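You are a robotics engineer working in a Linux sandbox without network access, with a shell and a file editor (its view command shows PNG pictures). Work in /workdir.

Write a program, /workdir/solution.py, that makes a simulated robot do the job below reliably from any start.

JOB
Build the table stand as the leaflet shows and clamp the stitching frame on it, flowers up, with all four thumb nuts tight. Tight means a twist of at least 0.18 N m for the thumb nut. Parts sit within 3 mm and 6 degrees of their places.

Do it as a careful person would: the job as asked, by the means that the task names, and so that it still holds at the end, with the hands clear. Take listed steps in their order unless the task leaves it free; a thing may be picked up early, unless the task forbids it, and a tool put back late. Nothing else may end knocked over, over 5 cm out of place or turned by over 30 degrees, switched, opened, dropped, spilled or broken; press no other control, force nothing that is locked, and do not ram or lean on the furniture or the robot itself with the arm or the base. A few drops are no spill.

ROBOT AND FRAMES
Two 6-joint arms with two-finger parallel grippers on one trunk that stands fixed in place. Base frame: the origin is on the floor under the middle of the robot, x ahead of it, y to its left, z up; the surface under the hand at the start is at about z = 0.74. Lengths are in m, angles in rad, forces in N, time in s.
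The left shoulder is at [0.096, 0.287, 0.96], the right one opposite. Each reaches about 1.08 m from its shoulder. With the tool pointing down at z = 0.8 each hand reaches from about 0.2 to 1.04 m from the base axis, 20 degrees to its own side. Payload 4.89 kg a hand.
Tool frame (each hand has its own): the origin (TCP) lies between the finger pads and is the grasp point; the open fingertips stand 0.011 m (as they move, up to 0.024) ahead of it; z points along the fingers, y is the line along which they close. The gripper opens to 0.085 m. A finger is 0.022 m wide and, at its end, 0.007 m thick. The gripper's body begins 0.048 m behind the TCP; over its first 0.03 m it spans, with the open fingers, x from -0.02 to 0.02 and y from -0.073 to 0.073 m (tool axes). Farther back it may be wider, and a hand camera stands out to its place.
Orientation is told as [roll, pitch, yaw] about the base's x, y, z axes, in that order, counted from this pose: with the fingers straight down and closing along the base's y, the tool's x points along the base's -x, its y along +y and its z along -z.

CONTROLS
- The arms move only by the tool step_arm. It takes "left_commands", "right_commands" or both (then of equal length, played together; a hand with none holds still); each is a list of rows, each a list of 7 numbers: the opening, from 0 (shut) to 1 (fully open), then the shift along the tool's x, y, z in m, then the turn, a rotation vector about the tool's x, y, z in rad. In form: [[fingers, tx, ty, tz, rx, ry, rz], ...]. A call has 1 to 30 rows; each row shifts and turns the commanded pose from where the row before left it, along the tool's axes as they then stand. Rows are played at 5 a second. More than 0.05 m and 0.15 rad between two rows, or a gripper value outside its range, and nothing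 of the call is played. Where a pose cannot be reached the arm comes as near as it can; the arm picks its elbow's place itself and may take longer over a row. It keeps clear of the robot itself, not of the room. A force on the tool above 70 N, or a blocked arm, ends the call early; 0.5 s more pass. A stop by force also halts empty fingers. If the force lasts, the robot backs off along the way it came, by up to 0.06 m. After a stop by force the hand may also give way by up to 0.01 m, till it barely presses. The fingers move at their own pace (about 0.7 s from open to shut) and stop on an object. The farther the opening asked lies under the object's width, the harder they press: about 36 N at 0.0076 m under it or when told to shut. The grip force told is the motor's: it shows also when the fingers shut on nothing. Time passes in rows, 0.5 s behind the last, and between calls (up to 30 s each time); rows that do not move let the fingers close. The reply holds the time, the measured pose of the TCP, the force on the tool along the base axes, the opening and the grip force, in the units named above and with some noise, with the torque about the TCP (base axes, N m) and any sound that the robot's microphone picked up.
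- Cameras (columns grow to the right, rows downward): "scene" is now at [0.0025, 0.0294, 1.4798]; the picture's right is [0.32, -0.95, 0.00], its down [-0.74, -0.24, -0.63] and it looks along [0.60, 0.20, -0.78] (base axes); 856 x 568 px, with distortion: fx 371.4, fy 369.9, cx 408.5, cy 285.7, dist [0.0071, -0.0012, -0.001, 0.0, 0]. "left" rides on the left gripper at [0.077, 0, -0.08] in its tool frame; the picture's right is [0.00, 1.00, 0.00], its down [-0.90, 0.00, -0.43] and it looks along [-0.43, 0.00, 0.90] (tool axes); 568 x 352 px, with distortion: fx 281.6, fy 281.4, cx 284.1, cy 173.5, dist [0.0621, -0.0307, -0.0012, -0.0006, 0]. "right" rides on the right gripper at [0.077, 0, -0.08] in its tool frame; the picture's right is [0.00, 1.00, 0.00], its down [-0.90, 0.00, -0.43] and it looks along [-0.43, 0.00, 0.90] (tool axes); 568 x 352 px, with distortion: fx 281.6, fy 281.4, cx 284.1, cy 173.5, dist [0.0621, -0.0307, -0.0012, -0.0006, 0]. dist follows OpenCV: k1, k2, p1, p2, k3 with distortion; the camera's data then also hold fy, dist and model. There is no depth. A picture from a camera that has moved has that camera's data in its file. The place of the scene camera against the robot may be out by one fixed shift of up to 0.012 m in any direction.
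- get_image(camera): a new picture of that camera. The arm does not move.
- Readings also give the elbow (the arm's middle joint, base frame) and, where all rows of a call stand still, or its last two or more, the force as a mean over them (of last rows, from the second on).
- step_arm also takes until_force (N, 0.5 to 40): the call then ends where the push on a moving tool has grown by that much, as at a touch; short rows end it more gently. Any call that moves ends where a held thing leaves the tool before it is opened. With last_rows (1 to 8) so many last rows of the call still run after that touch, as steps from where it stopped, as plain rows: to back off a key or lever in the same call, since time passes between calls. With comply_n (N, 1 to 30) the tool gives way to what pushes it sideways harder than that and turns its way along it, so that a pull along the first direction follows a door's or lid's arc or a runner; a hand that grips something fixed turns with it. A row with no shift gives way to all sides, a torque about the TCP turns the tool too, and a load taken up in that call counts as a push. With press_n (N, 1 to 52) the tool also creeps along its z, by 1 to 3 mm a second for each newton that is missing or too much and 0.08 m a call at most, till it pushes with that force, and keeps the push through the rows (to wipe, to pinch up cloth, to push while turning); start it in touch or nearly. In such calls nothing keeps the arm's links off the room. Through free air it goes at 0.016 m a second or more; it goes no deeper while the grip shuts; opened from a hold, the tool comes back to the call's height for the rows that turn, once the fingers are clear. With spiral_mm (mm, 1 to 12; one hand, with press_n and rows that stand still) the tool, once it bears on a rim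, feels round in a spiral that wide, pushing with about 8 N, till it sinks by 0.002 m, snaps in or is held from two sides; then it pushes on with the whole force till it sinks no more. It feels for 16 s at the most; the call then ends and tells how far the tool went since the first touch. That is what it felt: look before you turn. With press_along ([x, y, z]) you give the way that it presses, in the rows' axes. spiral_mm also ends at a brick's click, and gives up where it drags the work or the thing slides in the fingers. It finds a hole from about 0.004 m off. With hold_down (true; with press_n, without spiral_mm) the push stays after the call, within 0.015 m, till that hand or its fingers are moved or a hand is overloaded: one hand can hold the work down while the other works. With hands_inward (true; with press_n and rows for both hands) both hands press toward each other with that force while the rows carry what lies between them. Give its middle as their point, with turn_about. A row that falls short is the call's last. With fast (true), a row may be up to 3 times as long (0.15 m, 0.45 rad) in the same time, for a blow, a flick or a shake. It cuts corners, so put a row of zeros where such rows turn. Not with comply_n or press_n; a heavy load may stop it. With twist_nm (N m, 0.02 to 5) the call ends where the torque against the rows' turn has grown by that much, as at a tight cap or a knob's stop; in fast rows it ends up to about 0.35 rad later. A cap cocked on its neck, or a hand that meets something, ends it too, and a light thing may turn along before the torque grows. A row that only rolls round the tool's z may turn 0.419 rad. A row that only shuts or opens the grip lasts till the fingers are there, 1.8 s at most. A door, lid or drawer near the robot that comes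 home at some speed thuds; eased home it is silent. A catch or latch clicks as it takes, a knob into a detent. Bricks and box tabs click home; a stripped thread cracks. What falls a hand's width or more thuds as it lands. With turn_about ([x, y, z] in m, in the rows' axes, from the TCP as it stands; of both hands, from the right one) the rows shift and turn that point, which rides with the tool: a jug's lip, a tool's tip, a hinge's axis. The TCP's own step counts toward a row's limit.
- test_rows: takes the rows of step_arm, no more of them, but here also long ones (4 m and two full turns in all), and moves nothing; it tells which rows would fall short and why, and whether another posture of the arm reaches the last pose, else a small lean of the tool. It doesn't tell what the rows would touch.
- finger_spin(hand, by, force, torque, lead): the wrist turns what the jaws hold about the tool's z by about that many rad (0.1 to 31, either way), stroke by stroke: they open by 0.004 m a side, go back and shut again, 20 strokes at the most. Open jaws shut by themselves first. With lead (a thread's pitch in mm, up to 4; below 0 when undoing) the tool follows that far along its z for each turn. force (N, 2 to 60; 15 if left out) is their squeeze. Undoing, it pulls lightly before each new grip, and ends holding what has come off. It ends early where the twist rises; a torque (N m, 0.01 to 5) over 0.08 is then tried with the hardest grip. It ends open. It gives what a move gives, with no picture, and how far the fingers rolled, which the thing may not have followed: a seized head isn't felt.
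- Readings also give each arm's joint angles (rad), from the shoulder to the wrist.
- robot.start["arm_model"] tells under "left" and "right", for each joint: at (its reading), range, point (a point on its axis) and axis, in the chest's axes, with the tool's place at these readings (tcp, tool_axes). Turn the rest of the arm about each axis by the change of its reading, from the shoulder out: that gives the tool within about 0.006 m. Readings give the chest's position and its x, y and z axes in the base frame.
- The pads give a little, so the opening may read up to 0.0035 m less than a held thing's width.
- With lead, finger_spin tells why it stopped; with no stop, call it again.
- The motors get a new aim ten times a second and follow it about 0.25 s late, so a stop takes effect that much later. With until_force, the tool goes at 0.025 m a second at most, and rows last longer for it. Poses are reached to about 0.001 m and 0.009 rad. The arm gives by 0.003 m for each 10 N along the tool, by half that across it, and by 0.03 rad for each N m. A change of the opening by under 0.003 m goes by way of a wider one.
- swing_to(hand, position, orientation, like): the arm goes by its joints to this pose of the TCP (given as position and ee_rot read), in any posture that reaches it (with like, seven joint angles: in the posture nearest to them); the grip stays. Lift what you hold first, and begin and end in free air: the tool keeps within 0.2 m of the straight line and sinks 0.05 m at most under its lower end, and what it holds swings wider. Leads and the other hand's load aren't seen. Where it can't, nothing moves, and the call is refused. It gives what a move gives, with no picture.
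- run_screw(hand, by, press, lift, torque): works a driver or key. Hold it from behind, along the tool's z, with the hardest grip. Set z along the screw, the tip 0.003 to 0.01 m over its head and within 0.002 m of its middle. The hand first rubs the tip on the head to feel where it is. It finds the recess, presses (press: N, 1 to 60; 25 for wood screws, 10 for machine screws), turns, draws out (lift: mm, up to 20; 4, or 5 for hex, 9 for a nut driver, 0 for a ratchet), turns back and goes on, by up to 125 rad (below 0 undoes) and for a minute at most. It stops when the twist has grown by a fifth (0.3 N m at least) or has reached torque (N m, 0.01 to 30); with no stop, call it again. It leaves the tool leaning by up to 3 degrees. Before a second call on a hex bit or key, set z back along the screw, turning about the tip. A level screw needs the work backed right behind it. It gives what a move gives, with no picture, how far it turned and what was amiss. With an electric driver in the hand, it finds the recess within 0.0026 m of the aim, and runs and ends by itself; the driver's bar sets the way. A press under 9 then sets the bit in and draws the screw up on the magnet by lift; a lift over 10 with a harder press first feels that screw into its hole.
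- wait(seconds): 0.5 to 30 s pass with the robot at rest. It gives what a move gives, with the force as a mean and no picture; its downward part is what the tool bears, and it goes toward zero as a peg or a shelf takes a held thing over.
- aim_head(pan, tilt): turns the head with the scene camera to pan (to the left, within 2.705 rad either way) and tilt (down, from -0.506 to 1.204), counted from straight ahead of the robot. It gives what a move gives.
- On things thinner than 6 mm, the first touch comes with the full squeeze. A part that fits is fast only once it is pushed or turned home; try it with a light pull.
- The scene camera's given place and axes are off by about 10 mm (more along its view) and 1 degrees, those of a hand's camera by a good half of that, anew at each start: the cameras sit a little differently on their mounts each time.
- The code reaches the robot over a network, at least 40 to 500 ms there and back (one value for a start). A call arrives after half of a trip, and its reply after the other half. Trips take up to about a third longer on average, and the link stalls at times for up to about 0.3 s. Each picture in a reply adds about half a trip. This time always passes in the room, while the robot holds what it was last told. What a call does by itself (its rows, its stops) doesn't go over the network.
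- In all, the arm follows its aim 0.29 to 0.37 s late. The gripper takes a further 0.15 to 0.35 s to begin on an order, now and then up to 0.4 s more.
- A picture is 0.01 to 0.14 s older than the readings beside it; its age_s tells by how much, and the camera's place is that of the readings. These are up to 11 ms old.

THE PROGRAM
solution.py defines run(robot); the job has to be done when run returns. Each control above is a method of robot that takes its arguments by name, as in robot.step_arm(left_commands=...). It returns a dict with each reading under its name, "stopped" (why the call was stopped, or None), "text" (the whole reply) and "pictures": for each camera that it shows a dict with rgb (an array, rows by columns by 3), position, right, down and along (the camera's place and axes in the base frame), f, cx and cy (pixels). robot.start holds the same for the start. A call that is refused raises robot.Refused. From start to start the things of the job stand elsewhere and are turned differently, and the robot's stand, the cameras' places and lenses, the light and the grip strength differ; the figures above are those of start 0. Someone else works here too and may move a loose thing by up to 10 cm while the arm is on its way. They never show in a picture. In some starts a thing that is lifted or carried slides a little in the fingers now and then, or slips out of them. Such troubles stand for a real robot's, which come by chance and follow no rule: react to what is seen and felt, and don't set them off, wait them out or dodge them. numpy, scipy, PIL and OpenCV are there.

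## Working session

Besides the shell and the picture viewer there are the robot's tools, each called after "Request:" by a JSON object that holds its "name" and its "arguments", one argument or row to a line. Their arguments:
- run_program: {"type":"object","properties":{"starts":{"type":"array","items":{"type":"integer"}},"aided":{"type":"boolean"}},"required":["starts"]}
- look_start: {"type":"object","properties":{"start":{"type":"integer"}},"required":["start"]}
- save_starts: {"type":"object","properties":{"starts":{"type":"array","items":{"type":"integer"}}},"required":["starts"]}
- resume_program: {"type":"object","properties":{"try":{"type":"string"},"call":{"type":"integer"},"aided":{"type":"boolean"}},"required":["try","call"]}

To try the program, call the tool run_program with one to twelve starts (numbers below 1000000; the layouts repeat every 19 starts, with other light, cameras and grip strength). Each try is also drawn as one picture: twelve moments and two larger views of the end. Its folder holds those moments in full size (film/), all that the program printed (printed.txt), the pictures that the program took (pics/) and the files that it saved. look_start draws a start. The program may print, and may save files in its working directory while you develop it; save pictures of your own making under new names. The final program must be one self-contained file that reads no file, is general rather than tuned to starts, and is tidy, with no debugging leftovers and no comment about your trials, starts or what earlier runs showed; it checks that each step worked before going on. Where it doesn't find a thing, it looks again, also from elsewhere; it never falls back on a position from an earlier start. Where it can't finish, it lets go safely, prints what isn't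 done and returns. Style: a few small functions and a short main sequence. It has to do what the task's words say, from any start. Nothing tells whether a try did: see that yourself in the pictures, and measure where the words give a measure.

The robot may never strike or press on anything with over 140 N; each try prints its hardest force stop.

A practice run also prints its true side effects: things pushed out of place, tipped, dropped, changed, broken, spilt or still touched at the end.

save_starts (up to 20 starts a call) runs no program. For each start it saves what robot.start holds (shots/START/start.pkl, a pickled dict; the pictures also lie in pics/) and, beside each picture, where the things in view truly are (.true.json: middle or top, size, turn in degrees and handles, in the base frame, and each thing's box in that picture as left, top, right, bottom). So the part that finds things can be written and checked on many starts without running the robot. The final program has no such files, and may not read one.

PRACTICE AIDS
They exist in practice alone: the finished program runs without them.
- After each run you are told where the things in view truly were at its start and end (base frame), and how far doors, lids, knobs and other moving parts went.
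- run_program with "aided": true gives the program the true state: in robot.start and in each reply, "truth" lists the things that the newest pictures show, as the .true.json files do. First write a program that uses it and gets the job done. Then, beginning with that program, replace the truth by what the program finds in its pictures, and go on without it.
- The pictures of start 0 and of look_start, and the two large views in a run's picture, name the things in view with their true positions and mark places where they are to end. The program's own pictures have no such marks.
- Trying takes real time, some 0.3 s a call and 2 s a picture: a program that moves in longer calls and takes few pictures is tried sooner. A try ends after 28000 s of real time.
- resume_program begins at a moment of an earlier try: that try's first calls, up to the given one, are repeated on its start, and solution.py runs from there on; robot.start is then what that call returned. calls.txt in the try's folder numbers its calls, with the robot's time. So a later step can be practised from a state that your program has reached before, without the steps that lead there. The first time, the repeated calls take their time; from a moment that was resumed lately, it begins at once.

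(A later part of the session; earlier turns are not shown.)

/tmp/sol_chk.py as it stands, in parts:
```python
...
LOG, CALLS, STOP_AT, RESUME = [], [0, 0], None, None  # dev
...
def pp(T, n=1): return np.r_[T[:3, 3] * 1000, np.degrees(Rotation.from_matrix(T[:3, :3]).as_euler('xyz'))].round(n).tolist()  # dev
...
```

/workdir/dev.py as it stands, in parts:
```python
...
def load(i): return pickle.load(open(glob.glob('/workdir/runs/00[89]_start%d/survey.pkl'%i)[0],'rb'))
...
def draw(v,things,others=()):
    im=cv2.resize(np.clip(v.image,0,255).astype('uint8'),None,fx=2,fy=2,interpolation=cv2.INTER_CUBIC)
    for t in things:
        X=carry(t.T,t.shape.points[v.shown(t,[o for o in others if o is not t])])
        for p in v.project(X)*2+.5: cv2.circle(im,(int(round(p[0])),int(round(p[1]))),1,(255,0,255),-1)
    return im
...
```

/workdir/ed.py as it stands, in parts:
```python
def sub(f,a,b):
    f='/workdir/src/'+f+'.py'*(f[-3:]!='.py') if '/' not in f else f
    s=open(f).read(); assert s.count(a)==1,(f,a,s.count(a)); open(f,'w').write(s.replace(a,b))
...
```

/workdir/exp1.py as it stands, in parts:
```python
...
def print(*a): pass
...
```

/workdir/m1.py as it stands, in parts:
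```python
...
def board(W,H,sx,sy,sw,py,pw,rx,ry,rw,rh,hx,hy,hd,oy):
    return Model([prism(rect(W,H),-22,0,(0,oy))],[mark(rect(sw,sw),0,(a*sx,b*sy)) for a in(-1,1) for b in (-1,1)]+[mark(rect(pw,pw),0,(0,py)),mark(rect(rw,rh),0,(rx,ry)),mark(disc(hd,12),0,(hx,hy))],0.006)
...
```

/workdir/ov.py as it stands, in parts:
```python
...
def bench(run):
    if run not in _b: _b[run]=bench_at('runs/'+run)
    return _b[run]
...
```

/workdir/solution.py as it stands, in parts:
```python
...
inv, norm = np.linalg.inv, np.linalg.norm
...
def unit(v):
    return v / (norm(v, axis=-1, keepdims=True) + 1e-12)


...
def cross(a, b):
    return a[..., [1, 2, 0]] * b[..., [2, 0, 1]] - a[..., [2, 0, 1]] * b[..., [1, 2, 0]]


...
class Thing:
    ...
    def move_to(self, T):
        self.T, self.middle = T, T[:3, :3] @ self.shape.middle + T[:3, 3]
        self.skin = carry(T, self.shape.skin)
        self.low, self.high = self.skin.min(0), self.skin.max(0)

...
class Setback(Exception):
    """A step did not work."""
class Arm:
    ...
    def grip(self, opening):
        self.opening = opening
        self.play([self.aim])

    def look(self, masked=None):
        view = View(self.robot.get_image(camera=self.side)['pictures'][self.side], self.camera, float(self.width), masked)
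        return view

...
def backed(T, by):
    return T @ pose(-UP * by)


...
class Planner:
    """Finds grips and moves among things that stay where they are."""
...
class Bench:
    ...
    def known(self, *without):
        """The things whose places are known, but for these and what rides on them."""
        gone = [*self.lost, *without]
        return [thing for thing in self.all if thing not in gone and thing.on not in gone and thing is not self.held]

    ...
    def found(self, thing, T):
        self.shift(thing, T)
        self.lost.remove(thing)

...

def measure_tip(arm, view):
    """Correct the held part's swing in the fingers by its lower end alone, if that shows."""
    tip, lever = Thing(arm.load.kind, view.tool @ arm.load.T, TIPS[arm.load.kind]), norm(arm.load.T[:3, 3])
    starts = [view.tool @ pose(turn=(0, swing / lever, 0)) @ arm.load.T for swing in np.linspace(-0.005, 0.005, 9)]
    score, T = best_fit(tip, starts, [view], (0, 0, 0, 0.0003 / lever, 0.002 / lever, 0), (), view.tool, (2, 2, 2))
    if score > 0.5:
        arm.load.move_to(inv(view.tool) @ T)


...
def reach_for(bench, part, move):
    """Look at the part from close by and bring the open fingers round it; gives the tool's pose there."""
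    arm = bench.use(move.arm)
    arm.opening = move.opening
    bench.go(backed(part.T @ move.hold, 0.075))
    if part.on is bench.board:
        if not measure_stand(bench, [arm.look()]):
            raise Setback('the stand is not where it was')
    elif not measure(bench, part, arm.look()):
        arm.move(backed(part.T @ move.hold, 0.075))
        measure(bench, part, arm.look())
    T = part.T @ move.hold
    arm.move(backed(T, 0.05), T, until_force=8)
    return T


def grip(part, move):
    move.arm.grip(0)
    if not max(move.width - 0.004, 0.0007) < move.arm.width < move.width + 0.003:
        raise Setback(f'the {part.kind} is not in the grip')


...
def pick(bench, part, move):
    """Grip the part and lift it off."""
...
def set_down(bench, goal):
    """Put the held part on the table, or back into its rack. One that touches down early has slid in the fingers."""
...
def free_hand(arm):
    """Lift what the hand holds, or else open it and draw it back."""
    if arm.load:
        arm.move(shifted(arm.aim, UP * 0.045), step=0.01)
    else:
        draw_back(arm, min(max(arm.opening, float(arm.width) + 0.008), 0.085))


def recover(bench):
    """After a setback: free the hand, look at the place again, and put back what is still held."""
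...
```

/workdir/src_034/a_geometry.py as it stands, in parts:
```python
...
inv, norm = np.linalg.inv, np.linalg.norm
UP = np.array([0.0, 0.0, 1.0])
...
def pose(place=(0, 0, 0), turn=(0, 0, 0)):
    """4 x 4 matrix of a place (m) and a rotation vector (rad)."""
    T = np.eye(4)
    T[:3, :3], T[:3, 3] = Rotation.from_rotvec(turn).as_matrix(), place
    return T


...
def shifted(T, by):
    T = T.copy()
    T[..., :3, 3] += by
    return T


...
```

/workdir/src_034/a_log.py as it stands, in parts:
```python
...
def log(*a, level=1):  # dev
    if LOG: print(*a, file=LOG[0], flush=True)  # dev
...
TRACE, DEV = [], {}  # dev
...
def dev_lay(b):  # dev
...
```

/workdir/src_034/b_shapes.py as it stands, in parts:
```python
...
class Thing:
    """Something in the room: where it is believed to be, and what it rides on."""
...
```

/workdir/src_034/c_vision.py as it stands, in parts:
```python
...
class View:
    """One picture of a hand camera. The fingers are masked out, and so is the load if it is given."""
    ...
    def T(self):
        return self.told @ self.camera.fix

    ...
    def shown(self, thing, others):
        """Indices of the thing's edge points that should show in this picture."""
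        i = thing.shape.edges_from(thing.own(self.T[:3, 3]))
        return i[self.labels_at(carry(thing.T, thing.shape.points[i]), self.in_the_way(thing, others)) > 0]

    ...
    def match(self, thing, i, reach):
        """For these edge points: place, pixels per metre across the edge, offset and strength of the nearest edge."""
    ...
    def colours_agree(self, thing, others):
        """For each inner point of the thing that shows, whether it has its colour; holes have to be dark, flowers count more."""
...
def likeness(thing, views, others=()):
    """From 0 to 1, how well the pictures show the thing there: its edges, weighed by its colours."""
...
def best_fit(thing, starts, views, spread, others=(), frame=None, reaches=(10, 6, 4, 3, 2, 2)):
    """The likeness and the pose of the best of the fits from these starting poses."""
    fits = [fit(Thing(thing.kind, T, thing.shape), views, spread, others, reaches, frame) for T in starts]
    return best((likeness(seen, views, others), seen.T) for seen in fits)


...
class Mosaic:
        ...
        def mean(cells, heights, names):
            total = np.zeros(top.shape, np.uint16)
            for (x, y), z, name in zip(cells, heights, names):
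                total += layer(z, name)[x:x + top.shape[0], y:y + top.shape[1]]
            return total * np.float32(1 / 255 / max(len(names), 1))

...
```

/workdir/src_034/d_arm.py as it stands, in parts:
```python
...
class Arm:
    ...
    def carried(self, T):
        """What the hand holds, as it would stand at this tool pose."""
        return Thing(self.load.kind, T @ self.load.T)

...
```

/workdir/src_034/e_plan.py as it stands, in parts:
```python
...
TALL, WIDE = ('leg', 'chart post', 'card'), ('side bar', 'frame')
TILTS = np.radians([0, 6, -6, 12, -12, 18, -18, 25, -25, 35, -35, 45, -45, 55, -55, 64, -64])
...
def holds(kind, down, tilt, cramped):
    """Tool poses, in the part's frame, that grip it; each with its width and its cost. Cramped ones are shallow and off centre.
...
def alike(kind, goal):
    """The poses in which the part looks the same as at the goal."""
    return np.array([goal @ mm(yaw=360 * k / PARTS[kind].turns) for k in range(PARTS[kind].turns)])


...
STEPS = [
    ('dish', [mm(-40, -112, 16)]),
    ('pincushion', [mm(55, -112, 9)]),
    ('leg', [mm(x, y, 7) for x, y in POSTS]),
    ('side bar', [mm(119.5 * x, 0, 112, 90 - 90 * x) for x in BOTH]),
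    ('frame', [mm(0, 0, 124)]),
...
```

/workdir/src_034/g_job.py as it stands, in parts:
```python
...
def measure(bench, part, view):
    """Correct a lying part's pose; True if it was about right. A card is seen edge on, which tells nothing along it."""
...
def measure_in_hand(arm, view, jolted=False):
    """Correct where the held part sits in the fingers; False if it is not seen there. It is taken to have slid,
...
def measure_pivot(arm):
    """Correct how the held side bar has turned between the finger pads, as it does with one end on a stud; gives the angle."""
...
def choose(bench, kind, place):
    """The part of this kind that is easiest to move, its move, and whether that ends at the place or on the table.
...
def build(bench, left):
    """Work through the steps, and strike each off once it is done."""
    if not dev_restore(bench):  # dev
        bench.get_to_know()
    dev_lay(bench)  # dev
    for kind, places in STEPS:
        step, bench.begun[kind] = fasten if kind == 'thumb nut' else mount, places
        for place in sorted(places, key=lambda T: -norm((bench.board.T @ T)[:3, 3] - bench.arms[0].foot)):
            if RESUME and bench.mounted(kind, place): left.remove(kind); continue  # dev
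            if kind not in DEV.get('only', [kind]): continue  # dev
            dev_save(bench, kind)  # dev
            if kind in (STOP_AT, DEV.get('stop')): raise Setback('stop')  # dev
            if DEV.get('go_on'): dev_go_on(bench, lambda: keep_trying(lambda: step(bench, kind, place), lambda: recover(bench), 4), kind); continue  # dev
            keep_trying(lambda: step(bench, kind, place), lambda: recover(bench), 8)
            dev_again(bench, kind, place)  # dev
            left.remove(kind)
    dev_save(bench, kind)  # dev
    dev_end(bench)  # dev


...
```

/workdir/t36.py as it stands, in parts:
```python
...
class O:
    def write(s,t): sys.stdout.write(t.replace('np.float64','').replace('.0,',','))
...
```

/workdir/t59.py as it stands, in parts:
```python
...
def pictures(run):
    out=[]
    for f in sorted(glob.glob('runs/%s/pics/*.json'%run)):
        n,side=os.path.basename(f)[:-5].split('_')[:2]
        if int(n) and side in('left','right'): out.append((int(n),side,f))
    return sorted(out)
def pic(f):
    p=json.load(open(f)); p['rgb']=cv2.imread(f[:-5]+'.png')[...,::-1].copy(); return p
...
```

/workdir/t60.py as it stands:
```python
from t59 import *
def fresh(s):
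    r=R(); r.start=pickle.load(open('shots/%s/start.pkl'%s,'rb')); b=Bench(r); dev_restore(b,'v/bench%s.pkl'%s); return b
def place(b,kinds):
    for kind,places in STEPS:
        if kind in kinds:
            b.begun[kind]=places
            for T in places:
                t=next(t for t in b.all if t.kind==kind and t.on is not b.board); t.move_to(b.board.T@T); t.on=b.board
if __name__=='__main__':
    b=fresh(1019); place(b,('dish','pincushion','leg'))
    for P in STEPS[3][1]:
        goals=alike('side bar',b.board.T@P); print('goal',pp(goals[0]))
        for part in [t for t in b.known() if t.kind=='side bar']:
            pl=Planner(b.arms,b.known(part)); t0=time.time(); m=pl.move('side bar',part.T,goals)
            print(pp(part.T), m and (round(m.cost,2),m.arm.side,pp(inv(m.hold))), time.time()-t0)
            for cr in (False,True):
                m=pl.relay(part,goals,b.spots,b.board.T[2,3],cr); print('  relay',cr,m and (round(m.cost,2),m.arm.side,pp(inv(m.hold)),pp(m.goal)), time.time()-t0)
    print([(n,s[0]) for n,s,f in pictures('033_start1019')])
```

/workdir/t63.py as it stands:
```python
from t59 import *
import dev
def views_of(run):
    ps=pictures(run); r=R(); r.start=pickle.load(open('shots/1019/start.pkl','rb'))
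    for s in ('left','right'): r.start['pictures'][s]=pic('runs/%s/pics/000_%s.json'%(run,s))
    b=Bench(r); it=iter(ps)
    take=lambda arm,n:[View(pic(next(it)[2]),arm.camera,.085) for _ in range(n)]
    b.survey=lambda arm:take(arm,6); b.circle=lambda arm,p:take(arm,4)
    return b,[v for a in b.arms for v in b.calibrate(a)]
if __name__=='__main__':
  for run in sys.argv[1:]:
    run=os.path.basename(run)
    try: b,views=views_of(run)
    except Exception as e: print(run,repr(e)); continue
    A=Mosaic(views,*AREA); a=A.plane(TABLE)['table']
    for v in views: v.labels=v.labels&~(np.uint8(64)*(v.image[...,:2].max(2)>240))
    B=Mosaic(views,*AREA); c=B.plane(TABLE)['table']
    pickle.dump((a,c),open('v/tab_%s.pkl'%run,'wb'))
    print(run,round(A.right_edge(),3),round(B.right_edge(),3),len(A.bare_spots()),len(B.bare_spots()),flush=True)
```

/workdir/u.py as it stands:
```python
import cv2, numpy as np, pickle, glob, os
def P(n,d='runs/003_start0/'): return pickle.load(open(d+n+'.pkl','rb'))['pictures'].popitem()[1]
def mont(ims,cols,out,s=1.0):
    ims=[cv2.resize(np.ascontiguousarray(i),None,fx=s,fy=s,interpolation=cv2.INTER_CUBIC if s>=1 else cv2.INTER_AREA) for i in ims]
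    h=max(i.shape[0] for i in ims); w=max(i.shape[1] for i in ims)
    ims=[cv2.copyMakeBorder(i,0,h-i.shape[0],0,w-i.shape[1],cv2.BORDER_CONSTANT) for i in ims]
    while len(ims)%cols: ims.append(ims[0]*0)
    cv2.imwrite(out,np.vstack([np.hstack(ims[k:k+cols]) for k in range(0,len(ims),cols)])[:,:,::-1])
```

View /workdir/v/s.png

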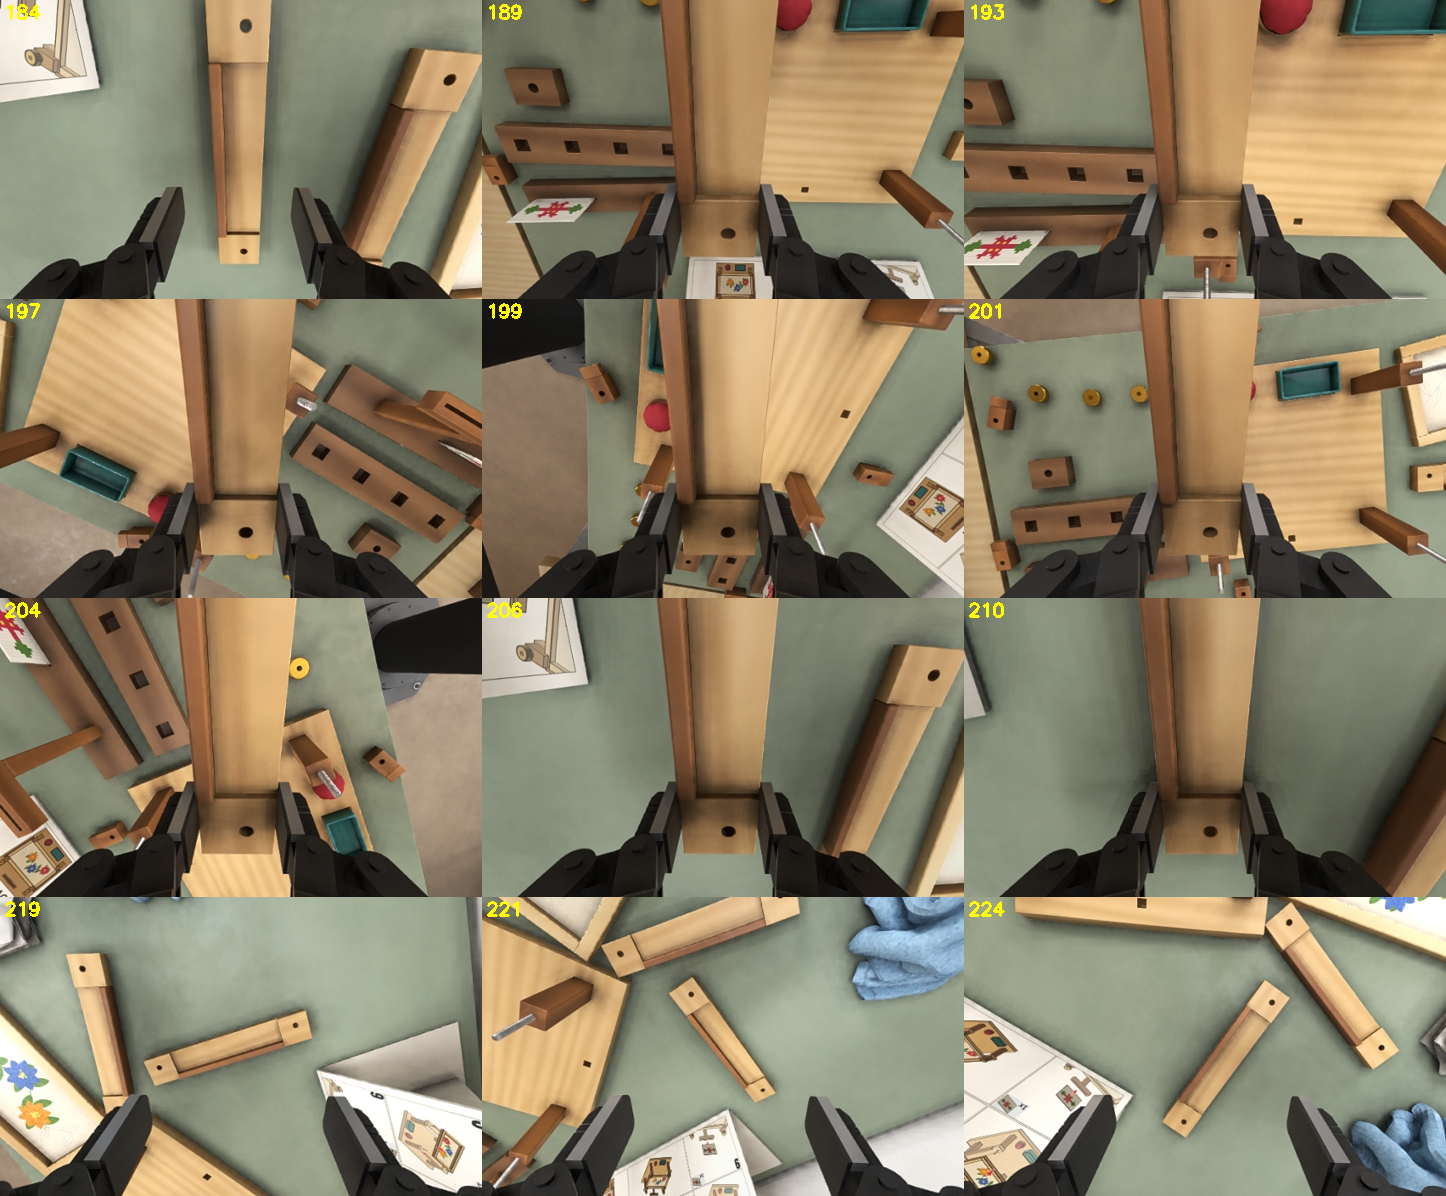

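```bash
cd /workdir && export OMP_NUM_THREADS=1 OPENBLAS_NUM_THREADS=1 && python t59.py 036_start2010 | tail -32 | cut -c1-110 && cat > t65.py <<'EOF'
from t60 import *
import dev
dev.LOG.append(sys.stdout); dev.dev_fit=lambda *a:0
run='036_start2010'; P={n:f for n,s,f in pictures(run)}
b=fresh(2010); place(b,('dish','pincushion','leg')); arm=b.arms[0]
goals=alike('side bar',b.board.T@STEPS[3][1][1]); b.begun['side bar']=STEPS[3][1]
part,move,direct=choose(b,'side bar',STEPS[3][1][1]); print(pp(part.T),pp(move.hold),move.cost)
v=View(pic(P[184]),arm.camera,move.opening); measure(b,part,v); print('believed hold from look',pp(inv(part.T)@v.tool@pose(UP*.075)))
b.held=part; arm.load=Thing('side bar',inv(move.hold)); arm.width=np.array(.037); arm.gripped=.037
ims=[]
for n in (189,193,206,210):
    v=View(pic(P[n]),arm.camera,.037); arm.look=lambda *a:v; print(n,pp(v.tool))
    try: measure_in_hand(arm,v) if n in (189,206) else measure_pivot(arm)
    except Setback as e: print(e)
    t=arm.carried(v.tool); i=v.shown(t,()); _,_,off,st=v.match(t,i,2); print('  edges',len(i),np.mean(np.minimum(2*st,1)*np.exp(-(off/1.5)**2)).round(2),'colours',v.colours_agree(t,()).mean().round(2),len(v.colours_agree(t,())),pp(arm.load.T))
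    ims.append(cv2.resize(draw(v,[t]),None,fx=.6,fy=.6,interpolation=cv2.INTER_AREA)[...,::-1])
cv2.imwrite('v/s.png',np.vstack([np.hstack(ims[:2]),np.hstack(ims[2:])]))
pickle.dump(arm.load.T,open('v/load.pkl','wb'))
EOF
python t65.py
```

```text
  search frame 1 2 [(0.81, [488.0, 417.0, 739.0, 0.0, 0.0, -80.0])]
  search side bar 1 3 [(0.83, [763.0, 390.0, 739.0, 0.0, 0.0, 5.0]), (0.82, [634.0, 412.0, 739.0, 0.0, 0.0, -0
  search dish 1 2 [(np.float64(0.77), [555.0, -118.0, 739.0, 0.0, 0.0, 103.0])]
  search pincushion 6 2 [(0.82, [582.0, -201.0, 739.0, 0.0, 0.0, -5.0])]
  search holder 1 2 [(0.85, [566.0, -260.0, 739.0, 0.0, 0.0, 90.0]), (0.37, [1044.0, -406.0, 739.0, 0.0, 0.0, 
  search toe clamp 1 5 [(0.83, [390.0, 55.0, 739.0, 0.0, 0.0, -151.0]), (0.8, [804.0, 20.0, 739.0, 0.0, 0.0, 9
  search thumb nut 1 5 [(0.84, [461.0, -108.0, 739.0, 0.0, 0.0, 3.0]), (0.78, [459.0, -181.0, 739.0, 0.0, 0.0,
board [584.6, 99.6, 739.4, 0.0, 0.0, -88.6] [0.58 0.1  0.75]
leaflet [1006.2, 132.9, 739.4, 0.0, 0.0, -89.2] [0.96 0.13 0.87]
leg rack [646.4, -199.3, 739.4, 0.0, 0.0, -90.0] [ 0.65 -0.2   0.75]
leg [646.5, -99.5, 744.4, 0.0, 0.0, -90.0] [ 0.65 -0.1   0.82]
leg [646.4, -166.0, 744.4, 0.0, 0.0, -90.0] [ 0.65 -0.17  0.82]
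leg [646.4, -232.5, 744.4, 0.0, 0.0, -90.0] [ 0.65 -0.23  0.82]
leg [646.4, -299.0, 744.4, 0.0, 0.0, -90.0] [ 0.65 -0.3   0.82]
post rack [733.7, -194.0, 739.4, 0.0, 0.0, -87.4] [ 0.73 -0.19  0.75]
chart post [730.8, -128.8, 744.4, 0.0, 0.0, -87.4] [ 0.73 -0.13  0.82]
card [736.9, -263.7, 747.4, 0.0, 0.0, -87.4] [ 0.74 -0.26  0.78]
frame [488.1, 417.2, 739.4, 0.0, 0.0, -80.0] [0.49 0.42 0.75]
side bar [763.1, 389.7, 739.4, 0.0, 0.0, 4.5] [0.76 0.39 0.75]
side bar [633.8, 411.6, 739.4, 0.0, 0.0, -0.1] [0.63 0.41 0.75]
dish [555.2, -117.5, 739.4, 0.0, 0.0, 102.7] [ 0.56 -0.12  0.75]
pincushion [582.5, -200.8, 739.4, 0.0, 0.0, -4.7] [ 0.58 -0.2   0.76]
holder [566.4, -259.6, 739.4, 0.0, 0.0, 90.0] [ 0.57 -0.26  0.75]
toe clamp [389.9, 55.3, 739.4, 0.0, 0.0, -150.8] [0.39 0.06 0.75]
toe clamp [803.6, 19.7, 739.4, 0.0, 0.0, 92.3] [0.8  0.02 0.75]
toe clamp [469.3, -318.2, 739.4, 0.0, 0.0, -110.0] [ 0.47 -0.32  0.75]
toe clamp [689.7, -354.7, 739.4, 0.0, 0.0, -86.9] [ 0.69 -0.35  0.75]
thumb nut [460.8, -108.4, 739.4, 0.0, 0.0, 3.4] [ 0.46 -0.11  0.75]
thumb nut [459.4, -180.6, 739.4, 0.0, 0.0, 3.3] [ 0.46 -0.18  0.75]
thumb nut [446.0, -259.0, 739.4, 0.0, 0.0, 7.3] [ 0.45 -0.26  0.75]
thumb nut [383.7, -329.9, 739.4, 0.0, 0.0, -6.9] [ 0.38 -0.33  0.75]
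lost []
[763.1, 389.7, 739.4, 0.0, 0.0, 4.5] [0.0, -15.0, 25.8, 180.0, 0.0, -90.0] 0.258171927776614
  seen 0.88 [-0.4, -0.2, 0.0, 0.0, 0.0, 0.0]
believed hold from look [-0.3, -14.3, 25.8, 179.8, -0.0, -90.1]
189 [574.8, -23.4, 980.7, -179.8, 0.0, -178.8]
  in hand 0.39 [-0.2, 0.5, 0.8, -0.0, -1.3, 0.1] of 0.31 0.35 0.39
  edges 104 0.45 colours 0.89 19 [-15.8, 0.5, 26.2, -178.7, -0.0, -89.9]
193 [573.2, -18.6, 918.0, -179.8, -0.5, -178.8]
    pivot 0.31 [0.0, -0.0, -0.83, 0.0, 1.18, 0.0]
the side bar is not seen in the hand
  edges 104 0.33 colours 0.79 19 [-15.8, 0.5, 26.2, -178.7, -0.0, -89.9]
206 [767.4, 376.6, 842.9, 179.7, -0.2, -85.6]
  in hand 0.31 [0.0, 0.1, -1.5, 0.0, 0.0, -0.1] of 0.25 0.31 0.32
  edges 104 0.32 colours 0.79 19 [-15.8, 0.5, 26.2, -178.7, -0.0, -89.9]
210 [764.2, 375.9, 771.9, -179.8, -0.0, -85.6]
    pivot 0.28 [0.0, 0.0, 0.21, -0.0, 2.06, -0.0]
the side bar is not seen in the hand
  edges 104 0.33 colours 0.79 19 [-15.8, 0.5, 26.2, -178.7, -0.0, -89.9]
```

View /workdir/v/s.png

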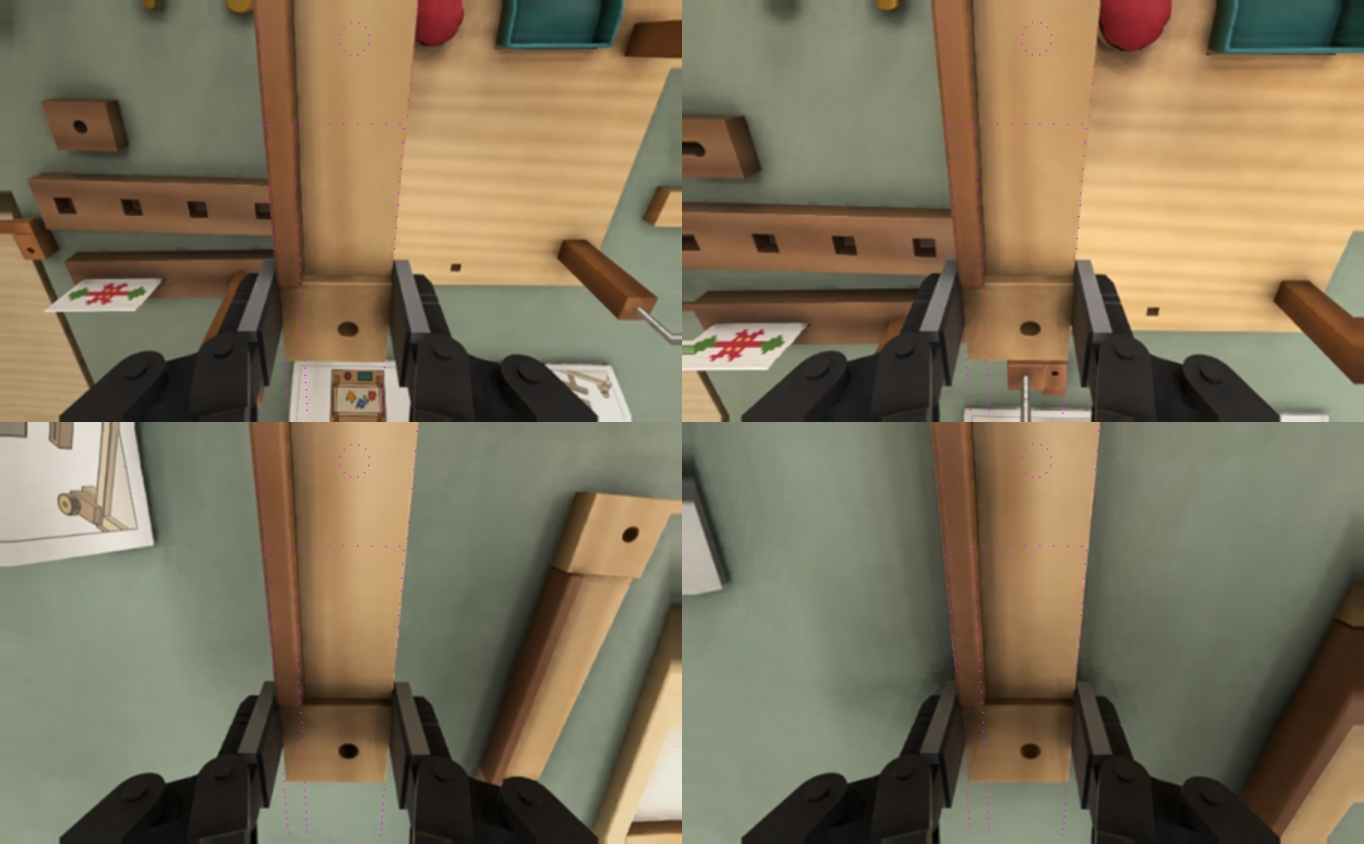

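```bash
cd /workdir && export OMP_NUM_THREADS=1 OPENBLAS_NUM_THREADS=1 && cat > t66.py <<'EOF'
# shift hypotheses for held long parts, on the pictures of final runs
from t63 import *
def test(held,view):
    starts=[shifted(held.T,view.tool[:3,0]*by) for by in np.linspace(-.12,.12,41)]
    fits=[best_fit(held,[T],[view],(.003,.003,.001,0,0,.05)) for T in starts]
    d=np.array([(T-held.T)[:3,3]@view.tool[:3,0] for _,T in fits]); s=np.array([f[0] for f in fits])
    far=abs(d)>.008; k=np.argmax(s*far)
    return fits[20][0],s[k],d[k]*1000
if __name__=='__main__':
  for run in sys.argv[1:]:
    run=os.path.basename(run); b,_=views_of(run); out=[]
    H=[(kind,hold,w) for kind in WIDE for tilt in TILTS[:5] for hold,w,c in holds(kind,(0.,0.,-1.),tilt,False) if c<.5]
    for n,side,f in pictures(run)[20:]:
        p=json.load(open(f))
        if not 150<n<420 or p['position'][2]>1.12: continue
        arm=b.arms[side=='right']; p=pic(f); cand=[]
        for kind,w in (('side bar',.037),('frame',.014)):
            v=View(p,arm.camera,w)
            cand+=[(likeness(t:=Thing(kind,v.tool@inv(hold)),[v]),t,v) for k,hold,_ in H if k==kind]
        s,t,v=max(cand,key=lambda c:c[0])
        if s>.2 and best_fit(t,[t.T],[v],(.002,.002,.002,0,0,.02))[0]>.3:
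            t0=time.time(); r=test(t,v); out.append('%d%s %.2f/%.2f@%d'%(n,t.kind[0],*r))
    print(run[-4:],' | '.join(out),'t%.1f'%(time.time()-t0),flush=True)
EOF
(timeout 280 python t66.py runs/036_* runs/031_start100[789] > v/e1.txt 2>&1 &  timeout 280 python t66.py runs/033_* runs/031_start101[012] > v/e2.txt 2>&1; wait); cat v/e1.txt v/e2.txt
```

```text
2004 154f 0.36/0.44@-9 | 178s 0.77/0.59@36 | 181s 0.77/0.60@24 | 195s 0.75/0.64@24 | 198s 0.80/0.66@24 | 206f 0.42/0.47@30 | 211f 0.67/0.60@72 | 221f 0.37/0.39@11 t2.9
2006 191s 0.77/0.50@67 | 194s 0.77/0.50@83 | 208s 0.76/0.63@30 | 211s 0.65/0.45@-10 | 214s 0.63/0.47@29 | 221f 0.36/0.41@11 | 226f 0.59/0.50@113 | 243s 0.29/0.34@61 t2.2
2007 219s 0.46/0.41@47 | 222s 0.71/0.54@23 | 225s 0.49/0.42@24 | 240s 0.75/0.56@29 | 243s 0.75/0.57@35 | 250f 0.45/0.33@11 | 257f 0.47/0.47@83 | 266s 0.29/0.43@29 t2.5
2008 195s 0.77/0.60@12 | 198s 0.78/0.61@16 | 210s 0.81/0.68@23 | 214s 0.83/0.70@24 | 220f 0.53/0.49@42 | 226f 0.73/0.73@90 | 234f 0.50/0.48@11 t2.4
2009 244s 0.75/0.62@17 | 247s 0.77/0.63@17 | 259s 0.75/0.64@17 | 262s 0.71/0.64@18 | 274f 0.58/0.53@13 | 283f 0.42/0.36@41 t1.8
2010 197s 0.32/0.76@99 | 199s 0.40/0.76@99 | 204s 0.42/0.73@99 | 262s 0.81/0.67@11 | 265s 0.80/0.64@11 | 278s 0.73/0.60@30 | 281s 0.74/0.60@30 | 287f 0.53/0.49@12 | 293f 0.75/0.63@72 | 301f 0.49/0.48@11 t1.6
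2012 201s 0.65/0.53@24 | 204s 0.64/0.47@13 | 235s 0.78/0.71@23 | 238s 0.50/0.55@24 | 241s 0.60/0.48@31 | 248f 0.49/0.43@54 | 253f 0.67/0.58@11 | 262f 0.47/0.39@11 t2.1
2013 186s 0.79/0.75@35 | 189s 0.79/0.65@29 | 201s 0.79/0.76@17 | 204s 0.77/0.74@24 | 211f 0.35/0.48@54 | 217f 0.53/0.50@17 | 225s 0.37/0.36@36 | 329f 0.29/0.48@-54 | 335f 0.22/0.35@36 t0.9
2014 174s 0.74/0.62@23 | 177s 0.75/0.64@23 | 182f 0.31/0.42@12 | 189s 0.69/0.60@23 | 193s 0.71/0.68@23 | 199f 0.49/0.36@30 | 205f 0.67/0.51@12 | 215f 0.49/0.37@-14 t2.6
2018 172s 0.68/0.57@36 | 175s 0.78/0.56@29 | 187s 0.79/0.67@36 | 190s 0.78/0.61@45 | 198f 0.45/0.35@13 | 204f 0.62/0.63@72 | 213f 0.55/0.48@11 t2.8
1007 189s 0.76/0.60@12 | 206s 0.71/0.61@29 | 221f 0.65/0.43@65 | 232f 0.33/0.30@-12 t2.6
1008 221s 0.78/0.59@11 | 236s 0.77/0.64@29 | 246f 0.49/0.47@36 | 251f 0.54/0.49@68 | 260f 0.45/0.37@12 t2.4
1009 170s 0.73/0.61@11 | 177f 0.25/0.41@78 | 186s 0.77/0.63@12 | 203f 0.68/0.56@72 | 211f 0.47/0.47@9 t3.0
1017 180s 0.71/0.63@29 | 184s 0.58/0.54@29 | 198s 0.73/0.65@24 | 201s 0.76/0.64@29 | 213f 0.69/0.61@90 | 222f 0.42/0.32@11 | 289f 0.31/0.41@-56 t1.5
1018 180s 0.77/0.63@12 | 183s 0.79/0.62@12 | 197s 0.77/0.66@11 | 201s 0.78/0.64@12 | 208f 0.54/0.45@60 | 214f 0.52/0.45@15 | 223f 0.43/0.39@15 t2.7
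1019 156f 0.35/0.47@18 t2.6
1020 187s 0.51/0.52@25 | 190s 0.59/0.55@30 | 193s 0.59/0.55@29 | 197s 0.60/0.56@35 | 210s 0.80/0.69@24 | 213s 0.80/0.71@29 | 218f 0.29/0.34@12 | 220f 0.31/0.30@8 | 226f 0.70/0.63@71 | 234f 0.36/0.33@48 | 309f 0.34/0.45@-59 t1.3
1021 178s 0.70/0.55@-20 | 181s 0.74/0.61@24 | 193s 0.76/0.64@23 | 196s 0.72/0.63@29 | 202f 0.27/0.29@-18 | 204f 0.30/0.23@11 | 210f 0.69/0.52@11 | 228s 0.29/0.40@-120 t2.7
1022 176s 0.81/0.62@11 | 180s 0.81/0.60@11 | 192s 0.74/0.57@37 | 195s 0.77/0.61@36 | 207f 0.59/0.59@16 | 217f 0.40/0.41@-11 t2.5
1023 179s 0.47/0.53@36 | 182s 0.45/0.52@36 | 185s 0.44/0.52@24 | 188s 0.49/0.55@24 | 201s 0.56/0.49@23 | 204s 0.41/0.41@25 | 207s 0.41/0.41@48 | 210s 0.43/0.42@25 | 214s 0.41/0.42@25 | 217s 0.43/0.44@25 | 224f 0.44/0.30@11 | 229f 0.60/0.50@12 | 238s 0.34/0.39@36 t2.2
1024 183s 0.80/0.64@11 | 186s 0.78/0.62@11 | 199s 0.79/0.65@12 | 202s 0.67/0.59@23 | 205s 0.65/0.53@11 | 213f 0.49/0.40@30 | 218f 0.71/0.61@71 | 227f 0.45/0.43@30 | 307f 0.32/0.54@-58 t1.1
1025 207s 0.63/0.57@17 | 210s 0.65/0.59@-39 | 223s 0.74/0.63@18 | 226s 0.74/0.66@18 | 232f 0.42/0.53@29 | 279f 0.41/0.44@24 | 285f 0.67/0.52@12 t2.1
1026 173s 0.79/0.61@11 | 177s 0.80/0.61@12 | 189s 0.72/0.60@12 | 192s 0.57/0.44@29 | 195s 0.55/0.43@29 | 208f 0.66/0.49@71 | 216f 0.38/0.30@53 t2.7
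1010 171s 0.79/0.70@23 | 186s 0.82/0.70@24 | 195f 0.58/0.53@29 | 200f 0.74/0.60@11 | 211f 0.52/0.42@65 | 257f 0.30/0.50@-60 | 336f 0.31/0.42@-33 t0.9
1011 221s 0.78/0.66@23 | 235s 0.49/0.44@68 | 244f 0.35/0.43@53 | 249f 0.69/0.61@12 | 259f 0.36/0.37@30 t2.3
1012 181s 0.81/0.61@-12 | 204s 0.76/0.63@35 | 222s 0.74/0.66@24 | 230f 0.36/0.36@59 | 236f 0.71/0.53@11 | 246f 0.49/0.33@47 t2.5
```

```bash
cd /workdir && export OMP_NUM_THREADS=1 OPENBLAS_NUM_THREADS=1 && python - <<'EOF'
from ed import *
sub('g_job','''def measure_tip(arm, view):''','''def lies_shifted(part, view):
    """Whether a long part lies elsewhere along the gap between the fingers, as when it was moved after the last look."""
    along, spread = unit(np.cross(view.tool[:3, 1], UP)), (0.003, 0.003, 0.001, 0, 0, 0.05)
    believed, _ = best_fit(part, [part.T], [view], spread)
    score, T = best_fit(part, [shifted(part.T, along * by) for by in np.linspace(-0.12, 0.12, 41)], [view], spread)
    log('  shifted?', part.kind, round(believed, 2), round(score, 2), round(1000 * (T - part.T)[:3, 3] @ along))
    return score > max(0.5, believed + 0.05) and norm((T - part.T)[:3, 3]) > 0.008


def measure_tip(arm, view):''')
sub('g_job','''    grip(part, move)
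    bench.found(part, part.T)
''','''    grip(part, move)
    if part.kind in WIDE and lies_shifted(part, arm.look()):
        raise Setback(f'the {part.kind} was moved while the hand came down')
    bench.found(part, part.T)
''')
sub('g_job','''    T = part.T @ move.hold
    arm.move(backed(T, 0.05), T, until_force=8)''','''    if DEV.get('by'): part.move_to(shifted(part.T, DEV.pop('by') / 1000 * unit(np.cross((part.T @ move.hold)[:3, 1], UP))))  # dev
    T = part.T @ move.hold
    arm.move(backed(T, 0.05), T, until_force=8)''')
sub('g_job','''    dev_lay(bench)  # dev
''','''    dev_lay(bench); dev_shift(bench)  # dev
''')
open('src/a_log.py','a').write('''def dev_shift(b):  # dev
    for k, (kind, by) in enumerate(DEV.get('shift', [])):  # dev
        part = [t for t in b.known() if t.kind == kind]; part = part[k % len(part)]; P = Planner(b.arms, b.known(part))  # dev
        m = P.move(kind, part.T, b.board.T @ np.array(dict(STEPS)[kind])) or P.move(kind, part.T, part.T[None]); DEV['by'] = by; log('SHIFT', kind, by, pp(m.hold)); T = part.T  # dev
        try: pick(b, part, m); log('RESULT lifted', kind, by); set_down(b, b.held.T); part.move_to(T)  # dev
        except Setback as e:  # dev
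            log('RESULT', kind, by, e)  # dev
            if k: free_hand(b.arm); part in b.lost and b.found(part, T)  # dev
            else: recover(b)  # dev
    if DEV.get('shift'): raise Setback('stop')  # dev
''')
EOF
python build.py "dev={2010:{'shift':[('side bar',90),('side bar',0),('side bar',-30),('frame',0),('frame',-50)]},2013:{'shift':[('side bar',-80),('side bar',0),('side bar',40),('frame',0),('frame',50)]},2018:{'shift':[('frame',-80),('frame',0),('side bar',0),('side bar',-55),('side bar',60)]},1019:{'shift':[('side bar',20),('side bar',0),('frame',0),('frame',-25),('side bar',-95)]}}" && python -c "import solution" && grep -n "DEV\b.*shift" solution.py | cut -c1-150
```

```text
1899 lines
114:TRACE, DEV = [], {2010:{'shift':[('side bar',90),('side bar',0),('side bar',-30),('frame',0),('frame',-50)]},2013:{'shift':[('side bar',-80),('sid
133:    if b.held.kind in DEV.get('fake', {}): x, y, a = DEV['fake'].pop(b.held.kind); b.shift(b.board, b.board.T @ mm(x, y, 0, a)); log('FAKE')  # de
195:    for k, (kind, by) in enumerate(DEV.get('shift', [])):  # dev
203:    if DEV.get('shift'): raise Setback('stop')  # dev
1616:    if DEV.get('by'): part.move_to(shifted(part.T, DEV.pop('by') / 1000 * unit(np.cross((part.T @ move.hold)[:3, 1], UP))))  # dev
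```

Request:
{"name": "run_program", "arguments": {
  "starts": [2010,2013,2018,1019],
  "aided": true
}}

```text
start 2010: the program ran to its end; ended at 197 s after 107 calls; force stops 0; side effects: none; picture: runs/037_start2010/film.png
truly, at the start (base frame, m): stand board middle [0.584, 0.099, 0.751], turned -89.0 degrees; stand leg middle [0.646, -0.1, 0.819], turned -90.0 degrees; toe clamp middle [0.803, 0.019, 0.75], turned 92.0 degrees; stand leg middle [0.646, -0.167, 0.819], turned -90.0 degrees; toe clamp middle [0.39, 0.055, 0.75], turned -151.0 degrees; stand leg middle [0.646, -0.233, 0.819], turned -90.0 degrees; toe clamp middle [0.689, -0.355, 0.75], turned -87.0 degrees; stand leg middle [0.646, -0.3, 0.819], turned -90.0 degrees; toe clamp middle [0.469, -0.318, 0.75], turned -110.0 degrees; side bar middle [0.634, 0.411, 0.75], turned 0.0 degrees; side bar middle [0.763, 0.389, 0.75], turned 4.0 degrees; stitching frame middle [0.488, 0.417, 0.747], turned -80.0 degrees; needle dish middle [0.555, -0.118, 0.752], turned 103.0 degrees; pincushion middle [0.582, -0.201, 0.762], turned 86.0 degrees; chart post middle [0.73, -0.129, 0.823], turned -87.0 degrees; stitch chart card middle [0.735, -0.264, 0.78], turned -87.0 degrees
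truly, at the end (base frame, m): stand board middle [0.584, 0.099, 0.751], turned -89.0 degrees; stand leg middle [0.646, -0.1, 0.819], turned -90.0 degrees; toe clamp middle [0.803, 0.019, 0.75], turned 92.0 degrees; stand leg middle [0.646, -0.167, 0.819], turned -90.0 degrees; toe clamp middle [0.39, 0.055, 0.75], turned -151.0 degrees; stand leg middle [0.646, -0.233, 0.819], turned -90.0 degrees; toe clamp middle [0.689, -0.355, 0.75], turned -87.0 degrees; stand leg middle [0.646, -0.3, 0.819], turned -90.0 degrees; toe clamp middle [0.469, -0.318, 0.75], turned -110.0 degrees; side bar middle [0.633, 0.411, 0.75], turned 0.0 degrees; side bar middle [0.761, 0.389, 0.75], turned 5.0 degrees; stitching frame middle [0.487, 0.418, 0.747], turned -80.0 degrees; needle dish middle [0.555, -0.118, 0.752], turned 103.0 degrees; pincushion middle [0.582, -0.201, 0.762], turned 86.0 degrees; chart post middle [0.73, -0.129, 0.823], turned -87.0 degrees; stitch chart card middle [0.735, -0.264, 0.78], turned -87.0 degrees
stopped: stop
not done: dish, pincushion, leg, leg, leg, leg, side bar, side bar, frame, toe clamp, toe clamp, toe clamp, toe clamp, thumb nut, thumb nut, thumb nut, thumb nut, chart post, card

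start 2013: the program ran to its end; ended at 195 s after 98 calls; force stops 0; side effects: none; picture: runs/037_start2013/film.png
truly, at the start (base frame, m): stand board middle [0.537, 0.146, 0.751], turned -92.0 degrees; stand leg middle [0.609, -0.067, 0.819], turned -93.0 degrees; toe clamp middle [0.421, -0.063, 0.75], turned 96.0 degrees; stand leg middle [0.605, -0.134, 0.819], turned -93.0 degrees; toe clamp middle [0.437, -0.116, 0.75], turned -88.0 degrees; stand leg middle [0.601, -0.2, 0.819], turned -93.0 degrees; toe clamp middle [0.395, -0.207, 0.75], turned -34.0 degrees; stand leg middle [0.597, -0.267, 0.819], turned -93.0 degrees; toe clamp middle [0.408, -0.295, 0.75], turned -80.0 degrees; side bar middle [0.62, 0.499, 0.75], turned -8.0 degrees; side bar middle [0.744, 0.445, 0.75], turned -1.0 degrees; stitching frame middle [0.464, 0.484, 0.747], turned -95.0 degrees; needle dish middle [0.511, -0.099, 0.752], turned -91.0 degrees; pincushion middle [0.502, -0.163, 0.76], turned -3.0 degrees; chart post middle [0.709, -0.105, 0.823], turned -98.0 degrees; stitch chart card middle [0.687, -0.239, 0.78], turned -98.0 degrees
truly, at the end (base frame, m): stand board middle [0.537, 0.146, 0.751], turned -92.0 degrees; stand leg middle [0.609, -0.067, 0.819], turned -93.0 degrees; toe clamp middle [0.421, -0.063, 0.75], turned 96.0 degrees; stand leg middle [0.605, -0.134, 0.819], turned -93.0 degrees; toe clamp middle [0.437, -0.116, 0.75], turned -88.0 degrees; stand leg middle [0.601, -0.2, 0.819], turned -93.0 degrees; toe clamp middle [0.395, -0.207, 0.75], turned -34.0 degrees; stand leg middle [0.597, -0.267, 0.819], turned -93.0 degrees; toe clamp middle [0.408, -0.295, 0.75], turned -80.0 degrees; side bar middle [0.574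, 0.448, 0.75], turned -4.0 degrees; side bar middle [0.744, 0.445, 0.75], turned -1.0 degrees; stitching frame middle [0.464, 0.484, 0.747], turned -95.0 degrees; needle dish middle [0.511, -0.099, 0.752], turned -91.0 degrees; pincushion middle [0.502, -0.163, 0.76], turned -3.0 degrees; chart post middle [0.709, -0.105, 0.823], turned -98.0 degrees; stitch chart card middle [0.687, -0.239, 0.78], turned -98.0 degrees
stopped: stop
not done: dish, pincushion, leg, leg, leg, leg, side bar, side bar, frame, toe clamp, toe clamp, toe clamp, toe clamp, thumb nut, thumb nut, thumb nut, thumb nut, chart post, card

start 2018: the program ran to its end; ended at 205 s after 106 calls; force stops 0; side effects: none; picture: runs/037_start2018/film.png
truly, at the start (base frame, m): stand board middle [0.593, 0.212, 0.751], turned -91.0 degrees; stand leg middle [0.651, -0.021, 0.819], turned -95.0 degrees; toe clamp middle [0.415, 0.011, 0.75], turned -103.0 degrees; stand leg middle [0.645, -0.088, 0.819], turned -95.0 degrees; toe clamp middle [0.818, -0.109, 0.75], turned -155.0 degrees; stand leg middle [0.64, -0.154, 0.819], turned -95.0 degrees; toe clamp middle [0.415, -0.1, 0.75], turned -108.0 degrees; stand leg middle [0.634, -0.22, 0.819], turned -95.0 degrees; toe clamp middle [0.492, -0.161, 0.75], turned -109.0 degrees; side bar middle [0.638, 0.509, 0.75], turned -1.0 degrees; side bar middle [0.815, 0.546, 0.75], turned 178.0 degrees; stitching frame middle [0.514, 0.52, 0.747], turned -90.0 degrees; needle dish middle [0.514, 0.009, 0.752], turned 171.0 degrees; pincushion middle [0.48, -0.071, 0.762], turned 11.0 degrees; chart post middle [0.727, -0.031, 0.823], turned -87.0 degrees; stitch chart card middle [0.733, -0.166, 0.78], turned -87.0 degrees
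truly, at the end (base frame, m): stand board middle [0.593, 0.212, 0.751], turned -91.0 degrees; stand leg middle [0.651, -0.021, 0.819], turned -95.0 degrees; toe clamp middle [0.415, 0.011, 0.75], turned -103.0 degrees; stand leg middle [0.645, -0.088, 0.819], turned -95.0 degrees; toe clamp middle [0.818, -0.109, 0.75], turned -155.0 degrees; stand leg middle [0.64, -0.154, 0.819], turned -95.0 degrees; toe clamp middle [0.415, -0.1, 0.75], turned -108.0 degrees; stand leg middle [0.634, -0.22, 0.819], turned -95.0 degrees; toe clamp middle [0.492, -0.161, 0.75], turned -109.0 degrees; side bar middle [0.639, 0.509, 0.75], turned -1.0 degrees; side bar middle [0.815, 0.545, 0.75], turned 178.0 degrees; stitching frame middle [0.514, 0.52, 0.747], turned -90.0 degrees; needle dish middle [0.514, 0.009, 0.752], turned 171.0 degrees; pincushion middle [0.48, -0.071, 0.762], turned 11.0 degrees; chart post middle [0.727, -0.031, 0.823], turned -87.0 degrees; stitch chart card middle [0.733, -0.166, 0.78], turned -87.0 degrees
stopped: stop
not done: dish, pincushion, leg, leg, leg, leg, side bar, side bar, frame, toe clamp, toe clamp, toe clamp, toe clamp, thumb nut, thumb nut, thumb nut, thumb nut, chart post, card

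start 1019: the program ran to its end; ended at 231 s after 111 calls; force stops 0; side effects: none; picture: runs/037_start1019/film.png
truly, at the start (base frame, m): stand board middle [0.658, 0.252, 0.751], turned 95.0 degrees; stand leg middle [0.749, 0.039, 0.819], turned -92.0 degrees; toe clamp middle [0.596, -0.129, 0.75], turned 49.0 degrees; stand leg middle [0.747, -0.028, 0.819], turned -92.0 degrees; toe clamp middle [0.574, 0.053, 0.75], turned 103.0 degrees; stand leg middle [0.745, -0.094, 0.819], turned -92.0 degrees; toe clamp middle [0.583, -0.028, 0.75], turned -91.0 degrees; stand leg middle [0.743, -0.161, 0.819], turned -92.0 degrees; toe clamp middle [0.651, -0.186, 0.75], turned 176.0 degrees; side bar middle [0.792, 0.661, 0.75], turned -87.0 degrees; side bar middle [0.832, 0.539, 0.75], turned -86.0 degrees; stitching frame middle [0.57, 0.594, 0.747], turned -91.0 degrees; needle dish middle [0.651, 0.007, 0.752], turned -96.0 degrees; pincushion middle [0.893, 0.196, 0.762], turned 105.0 degrees; chart post middle [0.834, 0.002, 0.823], turned -87.0 degrees; stitch chart card middle [0.84, -0.132, 0.78], turned -87.0 degrees
truly, at the end (base frame, m): stand board middle [0.658, 0.252, 0.751], turned 95.0 degrees; stand leg middle [0.749, 0.039, 0.819], turned -92.0 degrees; toe clamp middle [0.596, -0.129, 0.75], turned 49.0 degrees; stand leg middle [0.747, -0.028, 0.819], turned -92.0 degrees; toe clamp middle [0.574, 0.053, 0.75], turned 103.0 degrees; stand leg middle [0.745, -0.094, 0.819], turned -92.0 degrees; toe clamp middle [0.583, -0.028, 0.75], turned -91.0 degrees; stand leg middle [0.743, -0.161, 0.819], turned -92.0 degrees; toe clamp middle [0.651, -0.186, 0.75], turned 176.0 degrees; side bar middle [0.793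, 0.662, 0.75], turned -88.0 degrees; side bar middle [0.832, 0.539, 0.75], turned -86.0 degrees; stitching frame middle [0.566, 0.593, 0.747], turned -90.0 degrees; needle dish middle [0.651, 0.007, 0.752], turned -96.0 degrees; pincushion middle [0.893, 0.196, 0.762], turned 105.0 degrees; chart post middle [0.834, 0.002, 0.823], turned -87.0 degrees; stitch chart card middle [0.84, -0.132, 0.78], turned -87.0 degrees
stopped: stop
not done: dish, pincushion, leg, leg, leg, leg, side bar, side bar, frame, toe clamp, toe clamp, toe clamp, toe clamp, thumb nut, thumb nut, thumb nut, thumb nut, chart post, card
```

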